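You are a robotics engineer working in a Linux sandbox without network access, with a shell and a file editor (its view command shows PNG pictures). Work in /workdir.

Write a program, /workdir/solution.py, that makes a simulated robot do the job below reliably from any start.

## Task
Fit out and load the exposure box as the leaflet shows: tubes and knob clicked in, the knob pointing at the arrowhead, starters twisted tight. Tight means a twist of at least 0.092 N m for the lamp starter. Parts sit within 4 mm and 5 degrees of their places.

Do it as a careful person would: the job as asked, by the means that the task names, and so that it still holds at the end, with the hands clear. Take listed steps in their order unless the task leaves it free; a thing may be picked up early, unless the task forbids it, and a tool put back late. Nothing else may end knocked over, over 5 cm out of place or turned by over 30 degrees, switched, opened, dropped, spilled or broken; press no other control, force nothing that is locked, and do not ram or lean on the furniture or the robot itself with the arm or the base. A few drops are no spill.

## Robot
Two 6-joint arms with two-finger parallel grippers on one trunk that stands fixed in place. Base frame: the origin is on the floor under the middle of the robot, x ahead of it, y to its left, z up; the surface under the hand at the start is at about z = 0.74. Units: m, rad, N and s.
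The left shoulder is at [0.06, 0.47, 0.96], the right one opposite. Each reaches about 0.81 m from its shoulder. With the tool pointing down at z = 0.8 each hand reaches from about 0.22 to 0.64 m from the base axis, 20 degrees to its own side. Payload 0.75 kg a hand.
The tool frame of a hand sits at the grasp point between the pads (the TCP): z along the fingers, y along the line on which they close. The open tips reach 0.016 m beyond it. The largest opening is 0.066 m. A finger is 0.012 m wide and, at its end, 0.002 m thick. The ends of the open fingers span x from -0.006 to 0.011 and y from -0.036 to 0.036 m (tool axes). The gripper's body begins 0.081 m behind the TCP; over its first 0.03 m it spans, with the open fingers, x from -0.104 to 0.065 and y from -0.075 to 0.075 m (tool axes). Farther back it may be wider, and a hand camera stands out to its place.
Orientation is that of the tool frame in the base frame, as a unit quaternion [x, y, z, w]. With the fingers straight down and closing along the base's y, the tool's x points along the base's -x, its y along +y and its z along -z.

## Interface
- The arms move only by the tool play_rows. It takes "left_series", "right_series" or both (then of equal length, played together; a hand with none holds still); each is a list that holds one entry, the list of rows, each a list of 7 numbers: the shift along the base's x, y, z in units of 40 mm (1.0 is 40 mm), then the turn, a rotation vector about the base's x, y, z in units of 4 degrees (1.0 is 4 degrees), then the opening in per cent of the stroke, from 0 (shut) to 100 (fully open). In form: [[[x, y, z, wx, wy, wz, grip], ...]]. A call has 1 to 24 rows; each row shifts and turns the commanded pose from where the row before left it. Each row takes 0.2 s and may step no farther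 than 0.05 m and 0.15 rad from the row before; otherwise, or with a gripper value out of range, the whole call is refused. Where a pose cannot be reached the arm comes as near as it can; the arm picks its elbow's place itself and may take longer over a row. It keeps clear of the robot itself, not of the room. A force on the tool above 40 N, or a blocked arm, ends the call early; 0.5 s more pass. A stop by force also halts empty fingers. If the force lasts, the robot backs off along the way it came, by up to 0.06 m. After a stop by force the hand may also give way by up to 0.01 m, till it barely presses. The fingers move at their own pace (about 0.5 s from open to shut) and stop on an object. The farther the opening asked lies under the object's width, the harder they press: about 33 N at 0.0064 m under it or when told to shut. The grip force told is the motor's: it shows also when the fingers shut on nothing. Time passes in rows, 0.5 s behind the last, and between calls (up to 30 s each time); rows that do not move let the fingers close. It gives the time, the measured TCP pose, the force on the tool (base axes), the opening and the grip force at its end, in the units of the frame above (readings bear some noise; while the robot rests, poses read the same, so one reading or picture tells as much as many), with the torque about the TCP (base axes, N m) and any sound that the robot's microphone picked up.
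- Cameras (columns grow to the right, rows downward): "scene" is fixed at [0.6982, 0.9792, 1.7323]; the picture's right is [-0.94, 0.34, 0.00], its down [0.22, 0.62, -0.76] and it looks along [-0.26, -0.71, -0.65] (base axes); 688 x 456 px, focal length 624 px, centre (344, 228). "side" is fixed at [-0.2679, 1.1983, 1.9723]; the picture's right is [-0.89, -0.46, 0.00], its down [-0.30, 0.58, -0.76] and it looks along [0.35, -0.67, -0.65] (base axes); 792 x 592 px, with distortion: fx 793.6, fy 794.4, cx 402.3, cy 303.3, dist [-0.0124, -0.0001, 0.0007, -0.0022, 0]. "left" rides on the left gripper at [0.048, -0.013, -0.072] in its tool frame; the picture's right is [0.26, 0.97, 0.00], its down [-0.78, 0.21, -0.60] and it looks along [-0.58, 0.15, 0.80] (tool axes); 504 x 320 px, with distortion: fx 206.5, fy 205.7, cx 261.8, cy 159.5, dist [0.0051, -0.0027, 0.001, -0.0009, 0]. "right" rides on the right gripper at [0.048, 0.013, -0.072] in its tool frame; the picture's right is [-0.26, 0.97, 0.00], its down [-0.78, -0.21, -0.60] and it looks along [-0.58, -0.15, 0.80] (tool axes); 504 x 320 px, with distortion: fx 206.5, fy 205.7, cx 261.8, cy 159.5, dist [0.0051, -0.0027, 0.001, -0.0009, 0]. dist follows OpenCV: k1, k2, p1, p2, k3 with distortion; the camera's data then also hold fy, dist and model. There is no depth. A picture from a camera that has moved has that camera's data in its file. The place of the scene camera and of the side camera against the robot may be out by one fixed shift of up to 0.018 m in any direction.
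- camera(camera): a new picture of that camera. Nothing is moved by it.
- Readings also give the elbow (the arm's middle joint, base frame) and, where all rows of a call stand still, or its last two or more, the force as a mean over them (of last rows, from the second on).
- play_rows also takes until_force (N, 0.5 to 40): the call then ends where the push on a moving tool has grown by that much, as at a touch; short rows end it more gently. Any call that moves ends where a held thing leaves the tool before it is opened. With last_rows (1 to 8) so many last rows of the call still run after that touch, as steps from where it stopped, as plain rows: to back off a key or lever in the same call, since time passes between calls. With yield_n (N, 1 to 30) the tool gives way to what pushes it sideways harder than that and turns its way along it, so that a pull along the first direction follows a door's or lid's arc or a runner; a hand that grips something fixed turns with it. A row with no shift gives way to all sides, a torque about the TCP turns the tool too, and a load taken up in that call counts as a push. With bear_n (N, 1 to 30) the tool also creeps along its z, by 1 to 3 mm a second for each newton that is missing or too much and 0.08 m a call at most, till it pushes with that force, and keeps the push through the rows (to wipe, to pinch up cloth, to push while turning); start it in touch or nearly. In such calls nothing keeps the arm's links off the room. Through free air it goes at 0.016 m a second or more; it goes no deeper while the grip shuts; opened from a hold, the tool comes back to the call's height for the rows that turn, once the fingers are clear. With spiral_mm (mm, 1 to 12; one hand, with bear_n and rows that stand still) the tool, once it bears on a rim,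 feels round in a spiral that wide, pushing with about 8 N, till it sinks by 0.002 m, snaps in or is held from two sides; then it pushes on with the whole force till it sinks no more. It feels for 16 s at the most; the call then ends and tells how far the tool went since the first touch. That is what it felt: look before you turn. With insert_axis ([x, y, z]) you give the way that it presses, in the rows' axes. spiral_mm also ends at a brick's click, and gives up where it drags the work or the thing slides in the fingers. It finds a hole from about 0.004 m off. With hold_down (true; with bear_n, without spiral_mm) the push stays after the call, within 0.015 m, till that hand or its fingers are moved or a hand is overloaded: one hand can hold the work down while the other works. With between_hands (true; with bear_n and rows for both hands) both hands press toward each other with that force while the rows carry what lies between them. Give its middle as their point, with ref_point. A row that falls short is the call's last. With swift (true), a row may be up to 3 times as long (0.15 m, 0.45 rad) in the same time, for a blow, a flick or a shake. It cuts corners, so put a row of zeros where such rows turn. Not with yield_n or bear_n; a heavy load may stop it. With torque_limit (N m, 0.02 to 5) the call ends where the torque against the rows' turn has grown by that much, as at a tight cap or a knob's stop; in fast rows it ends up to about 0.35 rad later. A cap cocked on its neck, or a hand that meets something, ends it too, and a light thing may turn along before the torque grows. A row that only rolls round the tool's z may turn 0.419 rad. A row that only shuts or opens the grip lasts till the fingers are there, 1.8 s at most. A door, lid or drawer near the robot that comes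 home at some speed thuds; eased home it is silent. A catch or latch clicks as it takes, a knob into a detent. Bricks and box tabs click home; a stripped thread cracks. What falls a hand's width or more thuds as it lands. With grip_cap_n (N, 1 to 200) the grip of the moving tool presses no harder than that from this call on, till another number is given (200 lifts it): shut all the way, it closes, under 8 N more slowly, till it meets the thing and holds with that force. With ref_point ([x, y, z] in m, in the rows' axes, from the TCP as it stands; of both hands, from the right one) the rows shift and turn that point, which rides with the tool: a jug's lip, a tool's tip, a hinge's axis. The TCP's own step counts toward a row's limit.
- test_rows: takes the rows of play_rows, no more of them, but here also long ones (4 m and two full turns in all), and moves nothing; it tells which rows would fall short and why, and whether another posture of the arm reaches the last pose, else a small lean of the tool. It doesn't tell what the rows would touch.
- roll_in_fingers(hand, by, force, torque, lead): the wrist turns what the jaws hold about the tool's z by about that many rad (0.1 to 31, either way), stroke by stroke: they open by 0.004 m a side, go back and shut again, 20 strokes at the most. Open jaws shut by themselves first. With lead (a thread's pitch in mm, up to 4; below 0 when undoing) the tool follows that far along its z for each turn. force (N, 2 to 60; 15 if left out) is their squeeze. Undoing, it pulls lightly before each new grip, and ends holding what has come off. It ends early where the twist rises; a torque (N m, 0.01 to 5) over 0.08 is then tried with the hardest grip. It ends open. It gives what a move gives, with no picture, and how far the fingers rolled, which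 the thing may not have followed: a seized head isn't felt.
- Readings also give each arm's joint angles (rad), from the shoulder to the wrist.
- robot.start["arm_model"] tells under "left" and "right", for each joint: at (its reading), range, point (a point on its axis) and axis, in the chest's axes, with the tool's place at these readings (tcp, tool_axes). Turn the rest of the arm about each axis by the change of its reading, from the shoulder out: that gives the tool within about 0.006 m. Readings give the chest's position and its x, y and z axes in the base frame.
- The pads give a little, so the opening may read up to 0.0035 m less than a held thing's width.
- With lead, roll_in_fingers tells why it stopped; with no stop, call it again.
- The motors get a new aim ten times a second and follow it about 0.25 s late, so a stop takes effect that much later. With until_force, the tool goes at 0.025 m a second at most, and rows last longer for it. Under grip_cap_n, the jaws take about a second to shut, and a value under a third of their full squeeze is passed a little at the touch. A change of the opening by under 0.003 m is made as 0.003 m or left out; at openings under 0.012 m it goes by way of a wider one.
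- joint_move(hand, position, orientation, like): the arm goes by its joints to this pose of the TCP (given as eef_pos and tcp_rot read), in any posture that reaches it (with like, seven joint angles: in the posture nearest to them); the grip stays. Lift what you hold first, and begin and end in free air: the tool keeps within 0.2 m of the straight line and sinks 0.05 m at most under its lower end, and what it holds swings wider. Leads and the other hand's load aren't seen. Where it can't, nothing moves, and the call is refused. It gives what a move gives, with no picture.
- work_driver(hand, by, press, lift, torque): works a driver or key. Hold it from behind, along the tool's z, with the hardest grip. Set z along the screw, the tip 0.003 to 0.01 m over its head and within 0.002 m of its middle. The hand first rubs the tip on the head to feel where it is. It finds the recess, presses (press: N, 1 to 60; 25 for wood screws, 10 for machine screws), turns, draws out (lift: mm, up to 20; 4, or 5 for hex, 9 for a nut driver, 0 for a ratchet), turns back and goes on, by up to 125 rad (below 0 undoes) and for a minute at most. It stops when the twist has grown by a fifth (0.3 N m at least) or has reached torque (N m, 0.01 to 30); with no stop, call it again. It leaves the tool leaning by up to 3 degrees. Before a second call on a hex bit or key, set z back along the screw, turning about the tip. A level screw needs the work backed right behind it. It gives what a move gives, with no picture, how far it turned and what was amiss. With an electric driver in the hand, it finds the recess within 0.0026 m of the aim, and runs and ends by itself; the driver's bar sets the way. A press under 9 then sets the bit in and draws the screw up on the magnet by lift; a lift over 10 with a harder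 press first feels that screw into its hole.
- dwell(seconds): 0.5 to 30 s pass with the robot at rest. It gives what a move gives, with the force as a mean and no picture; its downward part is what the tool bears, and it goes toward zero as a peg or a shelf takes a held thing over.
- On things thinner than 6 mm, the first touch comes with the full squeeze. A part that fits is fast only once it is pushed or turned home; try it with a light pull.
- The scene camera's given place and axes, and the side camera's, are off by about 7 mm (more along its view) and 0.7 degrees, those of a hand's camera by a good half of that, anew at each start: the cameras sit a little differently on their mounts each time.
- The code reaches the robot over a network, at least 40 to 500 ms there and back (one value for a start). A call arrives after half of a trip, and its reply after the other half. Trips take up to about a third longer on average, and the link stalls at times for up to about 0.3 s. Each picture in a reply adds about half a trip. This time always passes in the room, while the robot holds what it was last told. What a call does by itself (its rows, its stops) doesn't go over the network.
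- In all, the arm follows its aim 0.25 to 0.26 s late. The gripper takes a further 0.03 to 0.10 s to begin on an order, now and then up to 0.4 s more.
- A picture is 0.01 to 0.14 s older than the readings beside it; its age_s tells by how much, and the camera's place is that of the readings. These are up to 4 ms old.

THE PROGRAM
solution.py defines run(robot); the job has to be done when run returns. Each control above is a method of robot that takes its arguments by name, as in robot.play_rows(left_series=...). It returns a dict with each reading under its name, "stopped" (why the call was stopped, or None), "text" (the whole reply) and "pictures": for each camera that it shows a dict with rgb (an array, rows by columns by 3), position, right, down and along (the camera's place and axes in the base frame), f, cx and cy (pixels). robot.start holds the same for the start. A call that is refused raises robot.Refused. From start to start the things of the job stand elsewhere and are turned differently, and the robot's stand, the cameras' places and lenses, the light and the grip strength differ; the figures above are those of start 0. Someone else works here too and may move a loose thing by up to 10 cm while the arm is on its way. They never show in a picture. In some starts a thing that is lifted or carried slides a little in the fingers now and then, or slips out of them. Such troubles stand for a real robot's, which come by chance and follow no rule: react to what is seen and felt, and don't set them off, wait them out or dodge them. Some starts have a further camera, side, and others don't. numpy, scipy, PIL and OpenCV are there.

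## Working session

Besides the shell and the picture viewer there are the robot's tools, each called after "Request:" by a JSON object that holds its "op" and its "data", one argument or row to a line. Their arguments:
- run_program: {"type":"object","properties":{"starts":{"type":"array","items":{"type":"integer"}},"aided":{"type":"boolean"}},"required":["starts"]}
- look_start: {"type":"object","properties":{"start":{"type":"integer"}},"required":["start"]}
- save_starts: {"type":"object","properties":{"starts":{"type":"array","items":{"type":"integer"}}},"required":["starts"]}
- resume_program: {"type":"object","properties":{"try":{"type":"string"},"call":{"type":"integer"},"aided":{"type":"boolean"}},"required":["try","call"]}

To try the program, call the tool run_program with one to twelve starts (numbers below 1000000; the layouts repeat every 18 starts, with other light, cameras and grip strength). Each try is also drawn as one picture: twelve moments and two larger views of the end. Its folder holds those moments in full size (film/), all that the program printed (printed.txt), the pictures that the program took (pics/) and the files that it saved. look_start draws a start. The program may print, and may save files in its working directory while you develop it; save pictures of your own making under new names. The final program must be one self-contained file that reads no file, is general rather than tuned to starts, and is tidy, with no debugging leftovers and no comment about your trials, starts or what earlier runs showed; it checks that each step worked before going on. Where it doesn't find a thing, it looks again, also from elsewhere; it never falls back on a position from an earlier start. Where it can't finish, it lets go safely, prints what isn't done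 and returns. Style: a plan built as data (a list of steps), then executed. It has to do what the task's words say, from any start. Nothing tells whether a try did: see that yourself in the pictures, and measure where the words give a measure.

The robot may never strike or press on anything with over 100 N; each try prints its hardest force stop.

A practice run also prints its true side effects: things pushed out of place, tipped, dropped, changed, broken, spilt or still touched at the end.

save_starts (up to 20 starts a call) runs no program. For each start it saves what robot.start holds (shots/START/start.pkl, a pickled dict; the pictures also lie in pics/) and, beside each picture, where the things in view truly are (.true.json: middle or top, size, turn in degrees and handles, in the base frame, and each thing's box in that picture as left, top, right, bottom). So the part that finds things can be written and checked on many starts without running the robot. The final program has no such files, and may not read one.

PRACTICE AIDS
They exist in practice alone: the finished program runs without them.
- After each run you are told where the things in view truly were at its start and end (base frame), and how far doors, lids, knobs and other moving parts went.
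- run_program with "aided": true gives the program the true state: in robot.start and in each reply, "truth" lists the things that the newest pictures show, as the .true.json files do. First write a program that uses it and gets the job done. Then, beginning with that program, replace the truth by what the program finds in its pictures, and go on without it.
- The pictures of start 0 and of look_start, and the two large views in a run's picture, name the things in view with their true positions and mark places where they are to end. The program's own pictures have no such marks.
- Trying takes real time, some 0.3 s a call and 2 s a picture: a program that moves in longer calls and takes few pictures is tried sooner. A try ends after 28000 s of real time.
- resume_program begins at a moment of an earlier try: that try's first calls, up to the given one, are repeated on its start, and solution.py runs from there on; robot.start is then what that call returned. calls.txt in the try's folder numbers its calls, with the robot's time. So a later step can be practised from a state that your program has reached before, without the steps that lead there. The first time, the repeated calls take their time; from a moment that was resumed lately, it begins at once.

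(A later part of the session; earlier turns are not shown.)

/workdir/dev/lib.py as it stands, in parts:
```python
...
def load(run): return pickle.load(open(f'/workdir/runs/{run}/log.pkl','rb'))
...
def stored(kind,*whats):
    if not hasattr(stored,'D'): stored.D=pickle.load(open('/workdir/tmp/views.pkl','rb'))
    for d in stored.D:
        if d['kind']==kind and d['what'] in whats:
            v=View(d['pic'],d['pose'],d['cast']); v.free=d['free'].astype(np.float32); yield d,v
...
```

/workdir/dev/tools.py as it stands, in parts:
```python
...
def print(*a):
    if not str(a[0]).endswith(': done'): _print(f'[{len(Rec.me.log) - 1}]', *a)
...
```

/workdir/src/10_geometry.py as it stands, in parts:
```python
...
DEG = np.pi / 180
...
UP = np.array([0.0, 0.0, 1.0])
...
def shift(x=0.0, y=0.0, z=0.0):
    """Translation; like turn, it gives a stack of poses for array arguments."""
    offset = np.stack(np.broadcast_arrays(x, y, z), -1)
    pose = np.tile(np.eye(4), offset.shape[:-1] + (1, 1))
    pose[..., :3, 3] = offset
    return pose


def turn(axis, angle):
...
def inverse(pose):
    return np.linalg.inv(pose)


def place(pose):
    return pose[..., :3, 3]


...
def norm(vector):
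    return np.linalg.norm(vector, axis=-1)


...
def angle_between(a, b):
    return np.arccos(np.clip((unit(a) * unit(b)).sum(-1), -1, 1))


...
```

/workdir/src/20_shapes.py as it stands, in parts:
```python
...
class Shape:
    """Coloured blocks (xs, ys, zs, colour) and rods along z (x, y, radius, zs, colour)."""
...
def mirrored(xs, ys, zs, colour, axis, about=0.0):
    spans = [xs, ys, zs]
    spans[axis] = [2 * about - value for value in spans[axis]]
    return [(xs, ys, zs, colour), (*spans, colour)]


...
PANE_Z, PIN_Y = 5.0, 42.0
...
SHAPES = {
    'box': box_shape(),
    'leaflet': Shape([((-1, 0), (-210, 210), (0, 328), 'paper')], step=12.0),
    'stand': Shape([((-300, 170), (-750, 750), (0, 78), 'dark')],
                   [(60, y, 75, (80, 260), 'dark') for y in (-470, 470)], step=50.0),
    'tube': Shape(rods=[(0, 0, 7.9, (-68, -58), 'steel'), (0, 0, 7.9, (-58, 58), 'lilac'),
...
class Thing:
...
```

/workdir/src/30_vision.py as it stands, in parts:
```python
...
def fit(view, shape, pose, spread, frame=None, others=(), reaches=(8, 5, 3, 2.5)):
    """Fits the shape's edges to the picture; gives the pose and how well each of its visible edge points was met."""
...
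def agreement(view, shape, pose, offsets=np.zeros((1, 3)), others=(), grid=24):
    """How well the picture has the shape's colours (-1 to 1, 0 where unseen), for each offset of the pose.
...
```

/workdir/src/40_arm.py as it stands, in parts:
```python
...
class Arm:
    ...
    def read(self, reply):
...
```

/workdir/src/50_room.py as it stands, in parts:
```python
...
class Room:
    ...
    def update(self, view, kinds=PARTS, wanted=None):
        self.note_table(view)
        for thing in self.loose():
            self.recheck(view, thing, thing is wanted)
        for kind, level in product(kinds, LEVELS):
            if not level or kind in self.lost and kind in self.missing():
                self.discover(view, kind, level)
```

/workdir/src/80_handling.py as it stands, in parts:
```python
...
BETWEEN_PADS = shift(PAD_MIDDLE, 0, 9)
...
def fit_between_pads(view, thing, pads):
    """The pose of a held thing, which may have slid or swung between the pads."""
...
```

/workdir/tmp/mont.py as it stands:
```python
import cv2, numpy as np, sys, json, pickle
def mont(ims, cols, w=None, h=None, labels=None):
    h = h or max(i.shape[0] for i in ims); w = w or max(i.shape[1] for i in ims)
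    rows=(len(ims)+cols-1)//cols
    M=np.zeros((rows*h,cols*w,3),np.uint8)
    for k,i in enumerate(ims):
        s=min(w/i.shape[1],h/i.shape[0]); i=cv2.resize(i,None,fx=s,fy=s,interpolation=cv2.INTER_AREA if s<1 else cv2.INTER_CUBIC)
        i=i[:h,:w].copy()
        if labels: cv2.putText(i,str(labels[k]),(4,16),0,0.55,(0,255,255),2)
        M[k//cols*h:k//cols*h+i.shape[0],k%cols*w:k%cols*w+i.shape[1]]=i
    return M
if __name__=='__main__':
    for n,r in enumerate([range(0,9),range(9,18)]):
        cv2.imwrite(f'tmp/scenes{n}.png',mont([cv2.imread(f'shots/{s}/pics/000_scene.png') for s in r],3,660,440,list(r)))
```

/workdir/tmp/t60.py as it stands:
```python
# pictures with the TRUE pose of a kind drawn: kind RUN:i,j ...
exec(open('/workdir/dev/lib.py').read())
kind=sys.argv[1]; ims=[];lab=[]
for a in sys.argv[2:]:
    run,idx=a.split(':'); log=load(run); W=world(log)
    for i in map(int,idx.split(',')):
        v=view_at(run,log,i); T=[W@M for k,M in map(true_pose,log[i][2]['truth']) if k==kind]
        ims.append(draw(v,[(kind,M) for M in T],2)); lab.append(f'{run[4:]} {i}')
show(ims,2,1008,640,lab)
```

```bash
cd /workdir && python dev/tr.py 020_start53 309 335 | cut -c1-190;  python dev/tr.py 020_start53 415 440 | cut -c1-190; python - <<'EOF'
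exec(open('/workdir/dev/lib.py').read())
log=load('020_start53')
for i in range(312,320):
    print(i,log[i][0],[(x['centre'],x['tilt'],x['yaw']) for x in log[i][2]['truth'] if 'glass' in x['name']],[l for l in log[i][2]['text'].split('\n') if not l.startswith(('left','right','chest','time'))])
EOF
python tmp/t60.py glass 020_start53:317,322 018_start24:511,535
```

```text
309 l close_on>glide (597.3,285.9,44.4) err(0.6,1.2,-1.5) F(2,-1,3) g25.1
310 l settle>nudge (597.1,284.9,44.1) err(0.4,0.2,-0.3) F(11,-4,0) g25.1
311 l close_on>glide (596.7,284.8,21.4) err(-0.0,0.1,-0.5) F(5,-2,3) g25.1
312 l fetch>close_on>grip (596.6,285.3,21.4) F(17,-5,8) g11.8
313 l lift_out>glide (593.7,286.5,40.2) err(-2.9,1.2,-6.3) F(9,-4,-10) g11.8 held(520.4,290.5,17.1) true(522.0,289.7,19.0) 0 yaw174/174
315 l lower_into>travel (315.6,-4.8,97.8) err(-2.2,-1.4,0.3)
316 l lower_into>glide (316.7,-3.4,81.8) err(-1.1,-0.0,0.3) F(-4,4,1) g11.8 held(389.7,0.1,57.9) true(388.8,1.3,50.0) 3 yaw0/-0
317 l lower_into>look_in_hand seen(0.9,0.2,-0.2) inhand(0.4,-0.2,0.2)(0.1,0.0,0.0) est-true(0.7,-0.9,7.7) tilt3.0
318 l settle>nudge (318.8,-3.8,81.8) err(0.7,-0.2,0.0) F(0,-1,-4) g11.8 held(391.9,0.4,58.4) true(390.8,1.3,50.0) 3 yaw0/0
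319 l lower_into>glide (319.1,-5.0,75.0) err(0.3,-1.4,4.6) F(1,-3,7) g11.8 held(392.2,-1.0,51.4) true(390.8,0.3,46.0) 0 yaw0/0
320 l lower_into>glide (319.1,-5.0,75.0) err(0.0,0.0,0.0) push9 F(-2,3,6) g11.8 held(392.2,-1.0,51.4) true(390.8,0.3,46.0) 0 yaw0/0
321 l lower_into>glide (318.1,-3.8,79.8) err(0.1,-0.1,-1.8) F(3,-4,-11) g11.8 held(391.0,0.2,56.0) true(389.8,1.3,48.0) 2 yaw0/0
322 l lower_into>look_in_hand seen(1.2,-0.5,0.4) inhand(0.6,-0.1,0.1)(-0.0,0.0,0.0) est-true(1.1,-0.6,7.9) tilt2.0
323 l settle>nudge (318.1,-3.8,79.8) err(-1.1,0.7,-0.0) F(-3,2,-4) g11.8 held(390.9,0.9,55.9) true(390.8,1.3,49.0) 2 yaw0/0
324 l settle>nudge (319.1,-4.8,81.5) err(-0.1,-0.3,1.6) F(-2,3,-4) g11.8 held(392.0,-0.4,57.9) true(390.8,0.3,49.0) 2 yaw0/0
325 l lower_into>glide (319.2,-6.2,75.6) err(-0.0,-1.4,4.5) F(-12,21,2) g11.8 held(392.0,-2.0,51.8) true(391.8,-0.6,46.0) 0 yaw0/-0
326 l lower_into>glide (320.4,-5.7,76.4) err(1.2,0.5,0.8) push9 F(4,-7,10) g11.8 held(393.2,-1.4,52.7) true(391.8,-0.6,46.0) 0 yaw0/-0
327 l lower_into>glide (317.6,-3.2,80.5) err(-0.5,1.1,-1.3) F(-0,1,-10) g11.8 held(390.3,1.4,56.2) true(389.8,1.3,49.0) 2 yaw0/0
328 l lower_into>look_in_hand seen(1.0,0.2,-0.6) inhand(0.3,-0.1,0.0)(-0.0,0.0,-0.0) est-true(0.4,0.4,7.2) tilt2.0
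329 l settle>nudge (319.1,-5.6,81.6) err(0.3,-1.0,1.1) F(2,-6,-3) g11.8 held(391.8,-0.3,57.7) true(390.8,-0.7,50.0) 2 yaw1/1
330 l lower_into>glide (319.8,-5.4,75.6) err(0.6,-0.7,5.5) F(-4,8,6) g11.8 held(392.6,-0.6,52.0) true(391.8,-0.6,46.0) 0 yaw0/0
331 l lower_into>glide (319.8,-5.4,75.6) err(0.0,0.0,0.0) push9 F(-1,1,8) g11.8 held(392.6,-0.6,52.0) true(391.8,-0.6,46.0) 0 yaw0/0
332 l lower_into>glide (318.3,-4.2,81.1) err(0.1,0.5,-0.7) F(-1,1,-10) g11.8 held(391.0,0.7,56.9) true(389.8,1.3,48.0) 2 yaw0/0
333 l lower_into>look_in_hand seen(1.1,-0.7,0.5) inhand(0.0,-0.0,0.0)(-0.0,0.0,-0.0) est-true(1.1,-0.6,7.9) tilt2.0
334 l settle>nudge (319.7,-5.2,80.0) err(0.4,-0.2,-1.1) F(7,-13,-4) g11.8 held(392.5,-0.4,56.3) true(391.8,-0.6,48.0) 2 yaw0/0
335 l lower_into>glide (319.9,-5.2,76.7) err(0.3,-0.2,5.4) F(-4,7,2) g11.8 held(392.6,-0.5,52.8) true(391.8,-0.6,46.0) 0 yaw0/0
415 l lower_into>glide (319.8,-27.9,74.9) err(2.2,-0.8,1.6) F(-3,11,12) g11.8 held(392.3,-2.2,47.9) true(391.8,-1.6,46.0) 0 yaw0/-0
416 l lower_into>glide (319.4,-28.3,74.9) err(1.8,-1.2,3.6) F(-9,25,10) g11.8 held(391.9,-2.6,47.9) true(391.8,-1.6,46.0) 0 yaw0/-0
417 l relax>glide (319.8,-29.4,75.1) err(0.4,-1.1,0.1) F(-3,9,6) g11.8 held(392.5,-4.3,48.1) true(391.8,-1.6,46.0) 0 yaw0/-1
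418 l settle>glide (320.0,-29.4,75.0) err(1.1,-3.1,0.3) F(-12,26,-2) g11.8 held(392.6,-3.9,48.1) true(391.8,-1.6,46.0) 0 yaw0/-0
419 l settle>glide (320.4,-29.4,75.6) err(1.5,-3.1,0.8) F(-2,8,-2) g11.8 held(393.0,-3.8,48.8) true(391.8,-1.6,46.0) 0 yaw0/-0
420 l settle>glide (319.6,-29.2,75.8) err(0.7,-2.9,1.0) F(-1,6,-3) g11.8 held(392.2,-3.2,49.5) true(391.8,-1.6,46.0) 0 yaw0/-0
421 l settle>glide (317.9,-28.5,75.7) err(-1.0,-2.2,0.9) F(-2,4,-3) g11.8 held(390.5,-2.4,49.3) true(389.8,-0.7,46.0) 0 yaw0/-0
422 l settle>nudge (317.7,-27.0,75.5) err(-0.5,-0.5,0.0) F(-4,10,-4) g11.8 held(390.2,-0.5,49.3) true(389.8,0.3,46.0) 0 yaw0/-0
423 l settle>nudge (318.3,-28.1,77.3) err(0.0,-1.5,1.8) F(-8,14,-4) g11.8 held(390.8,-1.5,51.0) true(389.8,0.3,47.0) 1 yaw0/0
424 l settle>glide (318.6,-29.0,77.4) err(-0.3,-2.7,2.6) F(4,-8,-0) g11.8 held(391.1,-2.5,51.1) true(390.8,-0.7,47.0) 1 yaw0/0
425 l lay_in>let_go>grip (318.8,-28.9,77.3) F(-2,4,-0) g17.5 held(391.3,-2.5,51.2) true(390.8,-0.7,46.0) 0 yaw0/0
426 l let_go>glide (317.7,-28.5,128.3) err(-1.0,0.4,0.9) F(-0,3,-7) g17.5
427 l look>travel (368.7,-16.0,187.5) err(0.3,1.2,-0.1)
428 l misfit>look seen(0.9,-0.7,0.3) misfit -1.8 0.6 1.5 | -0.6 0.1 0.3 leg ('left', 0, 18, 0, ([311., 414.,  -0.]), ([391.,   0.,  51.]), True)
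430 l fetch>travel (306.6,358.9,78.4) err(0.0,-0.9,-4.6)
431 l fetch
432 l close_on>glide (306.7,359.5,53.8) err(0.6,-0.1,-2.4) F(3,-1,6) g32.7
433 l close_on>glide (305.4,360.2,32.2) err(-0.7,0.7,0.0) F(3,-0,5) g32.7
434 l fetch>close_on>grip (305.7,360.1,32.2) F(-0,0,4) g17.5
435 l lift_out>glide (304.0,360.7,56.5) err(-1.8,0.6,-0.7) F(-2,0,-10) g17.5 held(308.2,415.3,23.8) true(309.7,415.1,25.0) 0 yaw82/-98
436 l lower_into>travel (336.2,-2.4,121.9) err(-0.1,-0.0,2.9)
437 l lower_into>glide (337.8,-2.5,102.8) err(1.5,-0.1,-0.3) F(1,-0,4) g17.5 held(392.5,0.2,70.0) true(391.8,0.4,68.0) 0 yaw0/-180
438 l lower_into>look_in_hand seen(0.6,-0.3,0.4) inhand(-0.2,-0.2,2.4)(0.3,-0.2,0.1) est-true(0.5,-0.4,-0.4) tilt0.0
439 l settle>nudge (336.4,-1.9,103.3) err(-1.1,0.6,0.6) F(-6,11,-5) g17.5 held(390.6,0.9,67.7) true(390.8,1.3,68.0) 1 yaw0/-180
440 l settle>nudge (338.3,-4.4,104.2) err(0.9,-1.8,0.9) F(2,-3,-2) g17.5 held(392.8,-1.9,69.1) true(392.8,-1.6,69.0) 1 yaw0/-180
312 play_rows [([0.52, 0.287, 0.749], 0, 84.0)] []
313 play_rows [([0.517, 0.289, 0.768], 0, 84.0)] []
314 play_rows [([0.428, 0.071, 0.833], 4, -60.0)] []
315 play_rows [([0.381, 0.0, 0.812], 4, -90.0)] []
316 play_rows [([0.383, 0.001, 0.799], 3, -90.0)] []
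317 camera [([0.383, 0.001, 0.799], 3, -90.0)] ['taken']
318 play_rows [([0.385, 0.001, 0.799], 3, -90.0)] []
319 play_rows [([0.385, 0.0, 0.795], 0, -90.0)] []
```

View /workdir/tmp/a.png

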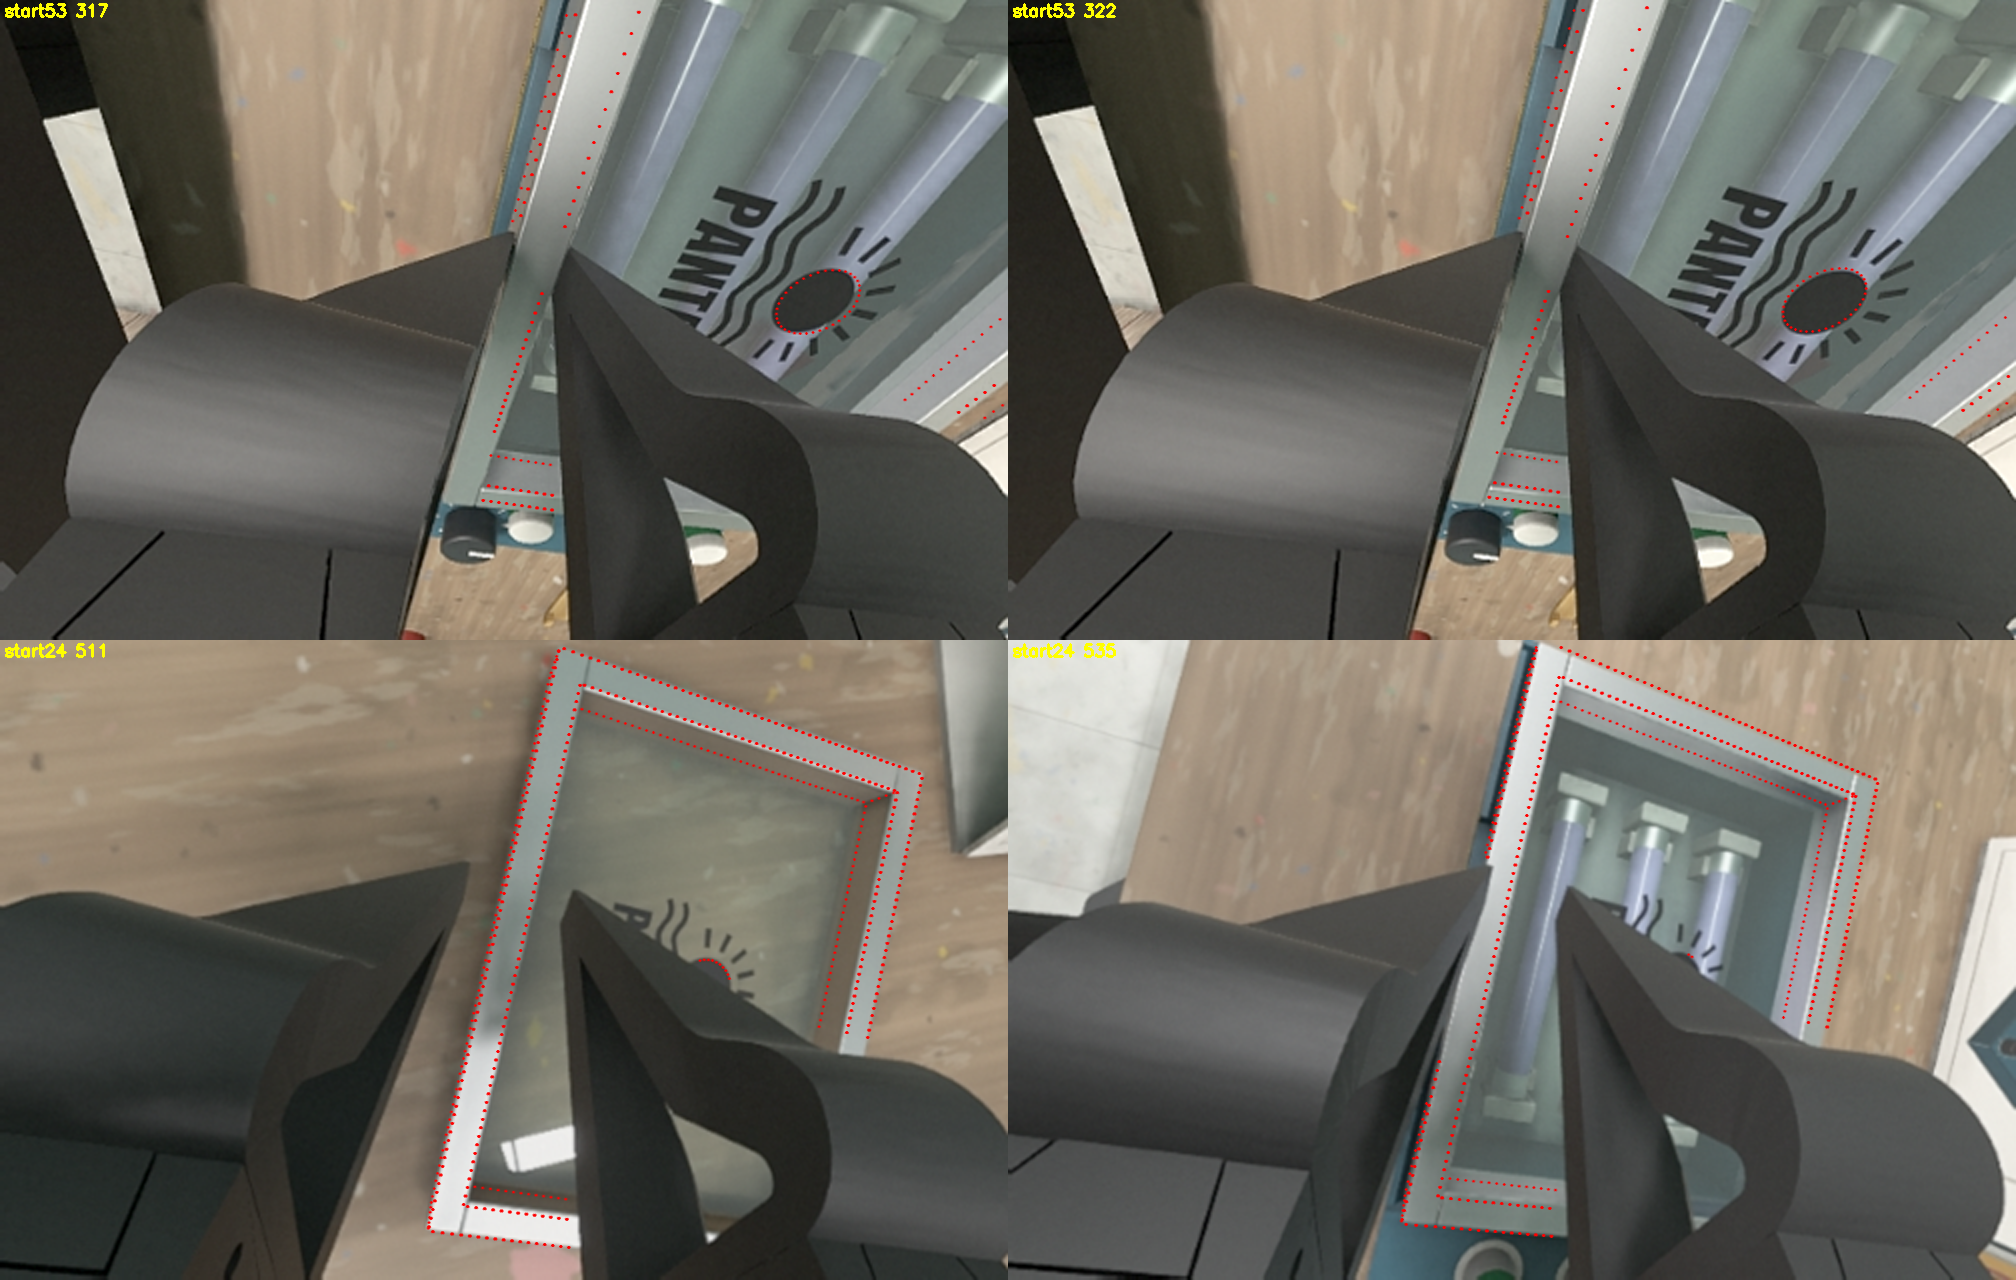

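```bash
cd /workdir && cat > tmp/t63.py <<'EOF'
# in-hand fit: KINDS [slides]; error in tool axes (x,y,z mm; tilt deg)
exec(open('/workdir/dev/lib.py').read())
if os.path.exists('/workdir/tmp/over.py'): exec(open('/workdir/tmp/over.py').read())
np.set_printoptions(precision=1)
V=os.environ.get('V')
for k in sys.argv[1].split(','):
    R={}
    for d,v in stored(k,'hand'):
        if d['n']>2 or (d['run'],d['i'])>('018_start29',500) and d['run']=='018_start29' and k=='glass': continue
        if k in('starter','tube') and d['i']%2: continue
        pads=d['tool']@BETWEEN_PADS; e0=place(d['prior'])-place(d['true'])
        base=d['prior'] if abs(e0[2])<4 else shift(z=-e0[2])@d['prior']
        cases={'none':d['prior']}
        if len(sys.argv)>2:
            lever=norm(Thing(k,base).middle-place(pads))+SHAPES[k].radius
            cases.update(down4=shift(z=4)@base,down8=shift(z=8)@base,side5=shift(*(5*(-1)**d['i']*pads[:3,0]))@base,swing=pads@turn(Y,min(8/lever,.25)*(-1)**d['i'])@inverse(pads)@base)
        for name,prior in cases.items():
            P=fit_between_pads(v,Thing(k,prior),pads); tl=angle_between(P[:3,2],UP)/DEG
            e=[*((place(P)-place(d['true']))@d['tool'][:3,:3]),tl-d['tilt'] if k!='tube' else abs(tl-90)]
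            R.setdefault(name,[]).append(e)
            if V and (max(abs(e[0]),abs(e[2]))>2.5 or abs(e[3])>4): print('   ',d['run'],d['i'],d['where'],name,np.array(e))
        R.setdefault('prior',[]).append([*(e0@d['tool'][:3,:3]),0])
    print(k,len(R['none']))
    for s,r in R.items():
        r=np.array(r); print(f'   {s:6s} med',np.median(r,0),'sd',r.std(0),'max',abs(r).max(0),'bad',((abs(r[:,0])>2.5)|(abs(r[:,2])>3.5)|(abs(r[:,3])>5)).sum())
EOF
(V=1 python tmp/t63.py glass,screen,pad 1 > tmp/o1.txt &  V=1 python tmp/t63.py weight,knob,tube,starter 1 > tmp/o2.txt; wait); grep -v "^    0" tmp/o1.txt tmp/o2.txt -h; grep -h " none " tmp/o1.txt tmp/o2.txt | grep start
```

```text
glass 17
   none   med [ 0.2  0.  -3.8 -0.6] sd [4.  1.  2.8 1.6] max [9.3 1.5 8.1 2.9] bad 12
   down4  med [ 1.1  0.3 -4.4 -0.8] sd [2.7 1.1 1.6 1.4] max [7.2 1.7 8.1 2.7] bad 16
   down8  med [-0.5  0.3 -5.  -0.6] sd [6.1 1.2 3.3 1.5] max [12.2  1.9 10.6  3.1] bad 17
   side5  med [ 2.6  0.1 -3.3 -0.2] sd [6.3 1.  3.8 1.7] max [17.4  1.6  9.5  3.3] bad 16
   swing  med [ 2.   0.5 -4.4  1.2] sd [3.7 1.  2.6 1. ] max [7.9 1.5 9.  2.9] bad 12
   prior  med [-0.5  0.4 -1.2  0. ] sd [1.6 1.  2.8 0. ] max [3.9 1.5 8.2 0. ] bad 4
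screen 8
   none   med [-0.4 -0.  -0.   0.3] sd [0.8 0.3 1.  0.1] max [2.  0.7 2.4 0.5] bad 0
   down4  med [ 0.3 -0.2 -1.7  0.5] sd [3.4 0.4 1.1 1. ] max [8.3 0.8 2.8 3.2] bad 2
   down8  med [-7.7 -0.  -0.2  1.1] sd [2.7 0.4 0.9 0.8] max [9.7 0.8 2.4 2.8] bad 7
   side5  med [ 2.   0.  -0.3  0.4] sd [3.2 0.3 0.9 0.2] max [5.5 0.7 2.3 0.7] bad 5
   swing  med [-1.5  0.1  0.1  1.8] sd [4.  0.4 1.5 1. ] max [9.5 0.8 4.1 3.5] bad 2
   prior  med [-0.1  0.1  0.3  0. ] sd [1.  0.4 1.4 0. ] max [1.9 0.7 3.4 0. ] bad 0
pad 19
   none   med [-0.4 -0.  -1.3  0.6] sd [0.7 0.4 3.1 0.8] max [ 2.4  1.3 10.4  1.9] bad 5
   down4  med [-0.4  0.  -3.1  0.4] sd [1.  0.5 3.2 0.8] max [ 2.1  1.4 10.3  2.8] bad 9
   down8  med [-0.5 -0.1 -5.1  0.7] sd [1.4 0.5 4.1 1.4] max [ 4.4  1.3 11.3  5.8] bad 12
   side5  med [-0.9  0.1 -1.3  0.7] sd [1.  0.5 2.8 0.8] max [2.8 1.4 9.8 3. ] bad 5
   swing  med [-0.3  0.1 -0.5  1. ] sd [1.6 0.5 3.3 1.5] max [ 4.3  1.3 10.4  4.8] bad 7
   prior  med [-0.2  0.1  0.4  0. ] sd [0.7 0.5 1.  0. ] max [1.7 1.4 3.1 0. ] bad 0
weight 27
   none   med [ 0.2 -0.1 -0.3  0. ] sd [0.8 0.4 1.2 0.4] max [1.7 1.  3.1 1. ] bad 0
   down4  med [ 0.2 -0.1 -0.4  0.1] sd [0.8 0.4 1.2 0.4] max [1.7 1.  3.1 1.4] bad 0
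   down8  med [ 0.2 -0.1 -0.6  0.2] sd [1.1 0.4 1.6 2.7] max [ 3.6  1.   6.8 10.2] bad 3
   side5  med [ 0.2  0.  -0.3  0.1] sd [0.7 0.4 1.3 2.4] max [ 1.8  1.   4.3 12.2] bad 2
   swing  med [ 0.1 -0.1 -0.4  0.1] sd [0.8 0.4 1.1 2.4] max [ 2.2  1.   3.1 10.2] bad 2
   prior  med [ 0.2  0.1 -0.4  0. ] sd [1.4 0.4 1.  0. ] max [3.2 0.8 3.2 0. ] bad 4
knob 17
   none   med [-0.8 -0.3 -0.2 -0.2] sd [0.8 0.4 0.9 0.7] max [2.  1.2 2.6 1.6] bad 0
   down4  med [-0.1 -0.3 -1.4  1.3] sd [0.7 0.4 1.  2.1] max [1.7 1.1 3.3 5. ] bad 0
   down8  med [-0.2 -0.3 -0.7  3.6] sd [1.1 0.4 1.1 2.5] max [3.3 1.2 3.2 9.3] bad 4
   side5  med [-0.5 -0.4 -0.4  3.1] sd [1.3 0.5 1.5 3.1] max [3.2 1.5 3.3 9. ] bad 6
   swing  med [-0.4 -0.3 -0.6  3.7] sd [1.2 0.4 1.3 1.8] max [3.7 1.2 3.5 8.4] bad 4
   prior  med [-1.2 -0.1  0.7  0. ] sd [1.  0.4 0.9 0. ] max [2.7 0.9 1.6 0. ] bad 1
tube 26
   none   med [-0.7 -0.1 -0.4  0.6] sd [1.2 0.6 3.7 1.3] max [ 2.7  1.7 13.1  6.2] bad 4
   down4  med [ 0.3  0.1 -1.   0.6] sd [2.5 0.5 2.7 0.9] max [11.5  1.3  9.2  3.7] bad 5
   down8  med [-5.1  0.1  0.7  2.1] sd [3.9 1.  3.1 2.2] max [11.1  1.9  7.6 11.8] bad 22
   side5  med [ 1.3  0.  -0.7  1. ] sd [1.6 0.5 3.1 1.1] max [ 4.4  1.4 10.3  4.7] bad 7
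   swing  med [-5.7 -0.   1.1  2.2] sd [3.2 0.6 3.1 1. ] max [11.1  1.3 10.9  4.1] bad 21
   prior  med [-1.1  0.1  0.5  0. ] sd [2.8 0.7 1.6 0. ] max [9.7 1.9 4.  0. ] bad 6
starter 46
   none   med [-0.5 -0.2 -0.3  0.7] sd [1.1 0.7 1.2 1.1] max [4.1 1.8 3.1 3.3] bad 2
   down4  med [-0.  -0.2 -1.4  0.9] sd [1.3 0.7 1.6 2.8] max [ 4.2  2.1  5.  14.9] bad 8
   down8  med [-0.2 -0.2 -0.6  0.9] sd [1.4 0.8 1.8 3.5] max [ 4.2  2.3  6.4 14.6] bad 12
   side5  med [-0.3 -0.2 -0.5  0.9] sd [1.4 0.7 1.7 3.6] max [ 5.   1.8  5.  14.2] bad 8
   swing  med [-0.1 -0.2 -0.   1.1] sd [1.7 0.7 1.7 4.7] max [ 4.9  1.8  6.9 14.8] bad 13
   prior  med [-0.4 -0.1  0.6  0. ] sd [1.5 0.7 1.1 0. ] max [6.1 2.  3.1 0. ] bad 4
    017_start3 340 lower_into none [-0.3 -1.3 -7.8  1.9]
    017_start8 369 lower_into none [ 8.9  0.9 -6.2 -0.6]
    018_start24 520 lower_into none [ 2.5  1.4 -1.6 -1.3]
    018_start29 448 lower_into none [-6.  -0.1 -3.8  2. ]
    018_start30 404 lower_into none [ 9.3  0.  -7.5  0.3]
    018_start30 412 lower_into none [ 3.5  1.  -3.2  1. ]
    020_start49 443 lower_into none [-3.9 -1.  -5.1  2.4]
    020_start49 449 lower_into none [ 2.5 -1.5 -5.8 -0.7]
    020_start49 590 lower_into none [-4.4 -1.  -2.8  1.8]
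    020_start49 600 lower_into none [ 3.4 -0.9 -6.3 -1.1]
    020_start53 317 lower_into none [-0.8  0.7 -7.7 -2.8]
    020_start53 322 lower_into none [-2.1  1.2 -8.1 -1.6]
    017_start3 394 lower_into none [-0.2 -0.3 -4.6  1.3]
    018_start30 465 lower_into none [ -0.5   0.3 -10.4  -0.9]
    020_start38 451 lower_into none [-2.4  0.1 -5.9  1.2]
    020_start38 456 lower_into none [-0.4 -0.1 -4.6  1. ]
    020_start38 596 lower_into none [-1.3  0.5 -9.8  1.2]
    017_start3 418 lower_into none [ 1.3  0.5 -2.7  0.3]
    017_start3 439 set_down none [-1.7 -0.5 -3.1  0.1]
    017_start3 454 lower_into none [ 0.4 -0.5 -2.6  0.4]
    017_start8 438 set_down none [-0.5  0.4 -3.   0.1]
    017_start8 337 lower_into none [-1.2 -0.4 -2.6  0.6]
    017_start8 120 lower_into none [ 0.5 -0.2 -2.7  0.1]
    017_start8 162 set_down none [ 0.1 -0.7 -2.8  0.1]
    018_start20 92 set_down none [-1.  -1.7 13.1  4.4]
    018_start20 172 set_down none [ 1.8 -1.7 12.6  6.2]
    018_start29 182 set_down none [-2.5  0.3  0.9  0. ]
    020_start38 84 set_down none [-2.7 -0.1  0.9  0.4]
    017_start0 182 set_down none [-1.3  0.2 -2.7  1.5]
    017_start3 224 set_down none [-2.7  1.7 -1.   0.9]
    017_start8 200 set_down none [-0.6 -0.6 -3.1  2.3]
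    017_start8 250 set_down none [-4.1 -0.4 -0.3  1. ]
    018_start34 390 set_down none [ 1.5  1.8  2.5 -0.2]
```

```bash
cd /workdir && cat > tmp/over.py <<'EOF'
E=lambda k,d: float(os.environ.get(k,d))
SUN=(12,0,11,(PANE_Z,PANE_Z+.1),'black')
TELLING={'glass':Shape(mirrored((68,78),(-104,104),(17.9,18),'metal',X),[SUN],step=E('ST',1.5)),
 'pad':Shape([((-24.5,24.5),(-7,7),(21,50),'brown')],[(0,y,3.5,(21,50),'steel') for y in(-PIN_Y,PIN_Y)],step=1.5)}
def fit_between_pads(view, thing, pads):
    shape = TELLING.get(thing.kind, thing.shape)
    lever = norm(thing.middle - place(pads)) + thing.shape.radius
    swings = pads @ turn(Y, np.array([-2, -1, 1, 2]) * min(5 / lever, 0.12)) @ inverse(pads)
    starts = np.vstack([shift(z=[0, -3, -6, -9]), swings]) @ thing.pose
    spread = (E('SX',2.5), 0.3, E('SZ',1.0), E('SRX',0.008), E('SRY',2) / lever, 0.01)
    fits = [fit(view, shape, pose, spread, pads, (), (10, 6, 4, 3, 2.5)) for pose in starts]
    merits = np.array([(met - 0.15).sum() * max(0.1, 0.5 + agreement(view, shape, pose)[0][0]) for pose, met in fits])
    if os.environ.get('VV'): print(merits.round(0),np.round([m.mean() for _,m in fits],2))
    pose = fits[merits.argmax() if merits.max() > E('SW',1.2) * merits[0] + 3 else 0][0]
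    return pose
EOF
(V=1 python tmp/t63.py glass,screen,pad,knob 1 > tmp/o1.txt &  V=1 python tmp/t63.py weight,tube,starter 1 > tmp/o2.txt; wait); grep -v "^    0" tmp/o1.txt tmp/o2.txt -h; grep -h " none " tmp/o1.txt tmp/o2.txt | grep start
```

```text
glass 17
   none   med [-0.2  0.7 -1.4 -0.5] sd [0.8 0.7 2.9 0.9] max [2.  1.5 7.7 2.7] bad 3
   down4  med [ 0.2  0.4 -3.  -0.6] sd [0.9 0.8 2.6 1. ] max [2.1 1.8 6.  2.7] bad 8
   down8  med [-0.1 -0.1 -6.  -0.6] sd [1.4 0.9 3.4 1.1] max [3.7 1.4 8.7 2.7] bad 11
   side5  med [ 0.7  0.9 -2.   0.2] sd [4.9 1.  2.2 1.4] max [8.9 1.7 5.5 3. ] bad 11
   swing  med [ 0.1  0.9 -1.5  1.1] sd [1.3 0.9 1.7 1.1] max [3.3 1.6 4.4 1.8] bad 3
   prior  med [-0.5  0.4 -1.2  0. ] sd [1.6 1.  2.8 0. ] max [3.9 1.5 8.2 0. ] bad 4
screen 8
   none   med [-0.8 -0.  -0.   0.3] sd [0.9 0.4 1.  0.1] max [2.1 0.7 2.5 0.4] bad 0
   down4  med [ 0.1 -0.1 -0.4  0.3] sd [1.2 0.4 1.  0.2] max [3.2 0.7 2.1 0.7] bad 1
   down8  med [-0.4 -0.  -0.1  0.4] sd [1.1 0.4 0.9 0.2] max [2.7 0.8 2.3 0.5] bad 1
   side5  med [ 1.7  0.  -0.1  0.4] sd [3.2 0.3 0.9 0.1] max [5.5 0.7 2.4 0.6] bad 5
   swing  med [-0.3  0.  -0.1  0.4] sd [1.4 0.3 1.  0.5] max [3.4 0.6 2.6 1.8] bad 1
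   prior  med [-0.1  0.1  0.3  0. ] sd [1.  0.4 1.4 0. ] max [1.9 0.7 3.4 0. ] bad 0
pad 19
   none   med [-0.4  0.1  0.2  0.4] sd [1.  0.5 0.8 1.1] max [2.7 1.3 2.3 3.2] bad 1
   down4  med [-0.2 -0.  -2.3  0.2] sd [1.3 0.5 1.6 0.7] max [3.9 1.4 4.3 1.7] bad 3
   down8  med [-0.4  0.  -1.   0.2] sd [1.1 0.5 2.9 1.6] max [ 4.   1.3 10.3  6.4] bad 2
   side5  med [ 3.8  0.1 -0.2  0.6] sd [3.5 0.5 1.2 2.5] max [7.7 1.2 3.6 8.1] bad 13
   swing  med [0.2 0.1 0.2 1.1] sd [1.1 0.5 0.8 1.6] max [2.7 1.3 2.3 3.7] bad 1
   prior  med [-0.2  0.1  0.4  0. ] sd [0.7 0.5 1.  0. ] max [1.7 1.4 3.1 0. ] bad 0
knob 17
   none   med [-1.  -0.3 -0.   0.1] sd [0.9 0.4 0.9 1.3] max [2.2 1.2 2.3 3.4] bad 0
   down4  med [ 0.4 -0.2 -2.2  1.5] sd [0.8 0.4 1.  2.3] max [2.2 1.  3.9 5.5] bad 1
   down8  med [-0.5 -0.2 -0.8  0.1] sd [0.7 0.4 1.  1. ] max [1.3 1.1 3.1 2. ] bad 0
   side5  med [-0.6 -0.3  0.   3.9] sd [3.2 0.5 1.5 5.5] max [ 7.7  1.4  2.8 14.5] bad 10
   swing  med [-0.9 -0.3 -0.4  2.7] sd [0.9 0.4 0.9 2.8] max [2.2 1.2 2.6 7.7] bad 3
   prior  med [-1.2 -0.1  0.7  0. ] sd [1.  0.4 0.9 0. ] max [2.7 0.9 1.6 0. ] bad 1
weight 27
   none   med [ 0.2 -0.  -0.3 -0. ] sd [0.7 0.4 1.2 0.4] max [1.7 1.  3.1 0.9] bad 0
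   down4  med [ 0.2 -0.1 -0.5  0.1] sd [0.8 0.4 1.3 0.4] max [1.7 1.  3.1 1. ] bad 0
   down8  med [ 0.2 -0.1 -0.3 -0.1] sd [0.7 0.4 1.2 0.4] max [1.7 1.  3.1 0.6] bad 0
   side5  med [ 0.2 -0.1 -0.5  0.3] sd [2.9 0.4 1.2 4.3] max [ 9.   1.   2.8 13.9] bad 8
   swing  med [ 0.1 -0.  -0.3  0.1] sd [0.8 0.4 1.2 1.8] max [1.9 1.  3.  6.2] bad 2
   prior  med [ 0.2  0.1 -0.4  0. ] sd [1.4 0.4 1.  0. ] max [3.2 0.8 3.2 0. ] bad 4
tube 26
   none   med [-1.  -0.1 -0.   0.6] sd [2.7 0.6 3.5 0.5] max [ 9.7  1.9 13.3  1.9] bad 5
   down4  med [-0.4  0.  -0.6  0.5] sd [2.5 0.6 2.6 0.4] max [9.6 1.9 9.8 1.3] bad 3
   down8  med [-1.1 -0.1 -0.1  0.5] sd [2.8 0.6 2.  1.6] max [8.3 1.7 7.4 8.5] bad 8
   side5  med [ 1.8 -0.1 -0.2  1.1] sd [3.4 0.6 3.3 1.2] max [14.3  1.8 12.4  4. ] bad 10
   swing  med [-1.6 -0.1  0.   0.8] sd [2.9 0.6 3.1 1.3] max [ 8.7  1.9 12.4  6.1] bad 9
   prior  med [-1.1  0.1  0.5  0. ] sd [2.8 0.7 1.6 0. ] max [9.7 1.9 4.  0. ] bad 6
starter 46
   none   med [-0.6 -0.2  0.   0.7] sd [1.1 0.7 1.1 2.5] max [ 4.   1.8  2.3 11.6] bad 4
   down4  med [-0.3 -0.2 -1.   0.7] sd [1.3 0.7 1.7 1.2] max [4.1 2.1 4.6 3.1] bad 10
   down8  med [-0.5 -0.2 -0.4  0.7] sd [1.2 0.7 1.4 1.1] max [4.1 1.8 3.2 3.4] bad 4
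   side5  med [ 1.6 -0.2  0.1  4. ] sd [3.7 0.7 2.9 5.5] max [10.2  1.8  8.9 14.8] bad 36
   swing  med [-0.5 -0.2  0.2  0.8] sd [1.6 0.7 1.2 4.9] max [ 4.7  1.8  2.5 14.6] bad 13
   prior  med [-0.4 -0.1  0.6  0. ] sd [1.5 0.7 1.1 0. ] max [6.1 2.  3.1 0. ] bad 4
    017_start3 340 lower_into none [-0.5 -0.5 -4.4 -0.8]
    018_start29 448 lower_into none [ 0.6  0.5 -3.4  1.2]
    020_start49 600 lower_into none [ 0.4  0.  -2.5  0.2]
    020_start53 317 lower_into none [-0.8  0.7 -7.4 -2.7]
    020_start53 322 lower_into none [-0.8  1.2 -7.7 -1.7]
    017_start8 404 lower_into none [2.7 0.1 0.3 3.2]
    017_start3 418 lower_into none [ 1.2  0.5 -2.6  0.4]
    017_start3 439 set_down none [-1.7 -0.5 -3.1  0.1]
    017_start3 454 lower_into none [ 0.4 -0.5 -2.6  0.4]
    017_start8 438 set_down none [-0.5  0.4 -3.   0.1]
    017_start3 82 set_down none [-2.6 -0.5 -1.   1.2]
    017_start8 120 lower_into none [ 0.4 -0.2 -2.7  0.2]
    017_start8 162 set_down none [-0.1 -0.7 -2.7  0.1]
    018_start20 92 set_down none [ 6.7 -1.9 13.3  1.1]
    018_start20 172 set_down none [ 9.7 -1.3 10.5  0.7]
    018_start29 182 set_down none [-2.8  0.3  1.   0.1]
    018_start30 98 lower_into none [-0.8 -0.4  2.7  1.7]
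    020_start38 84 set_down none [-3.1 -0.1  1.2  0.3]
    017_start3 224 set_down none [-2.9  1.7 -0.7  1. ]
    017_start8 250 set_down none [-4.  -0.2 -0.7  1.3]
    018_start24 210 set_down none [ 1.   0.6  0.  11.6]
    020_start49 372 set_down none [ 1.5 -1.3  1.1 11.3]
```

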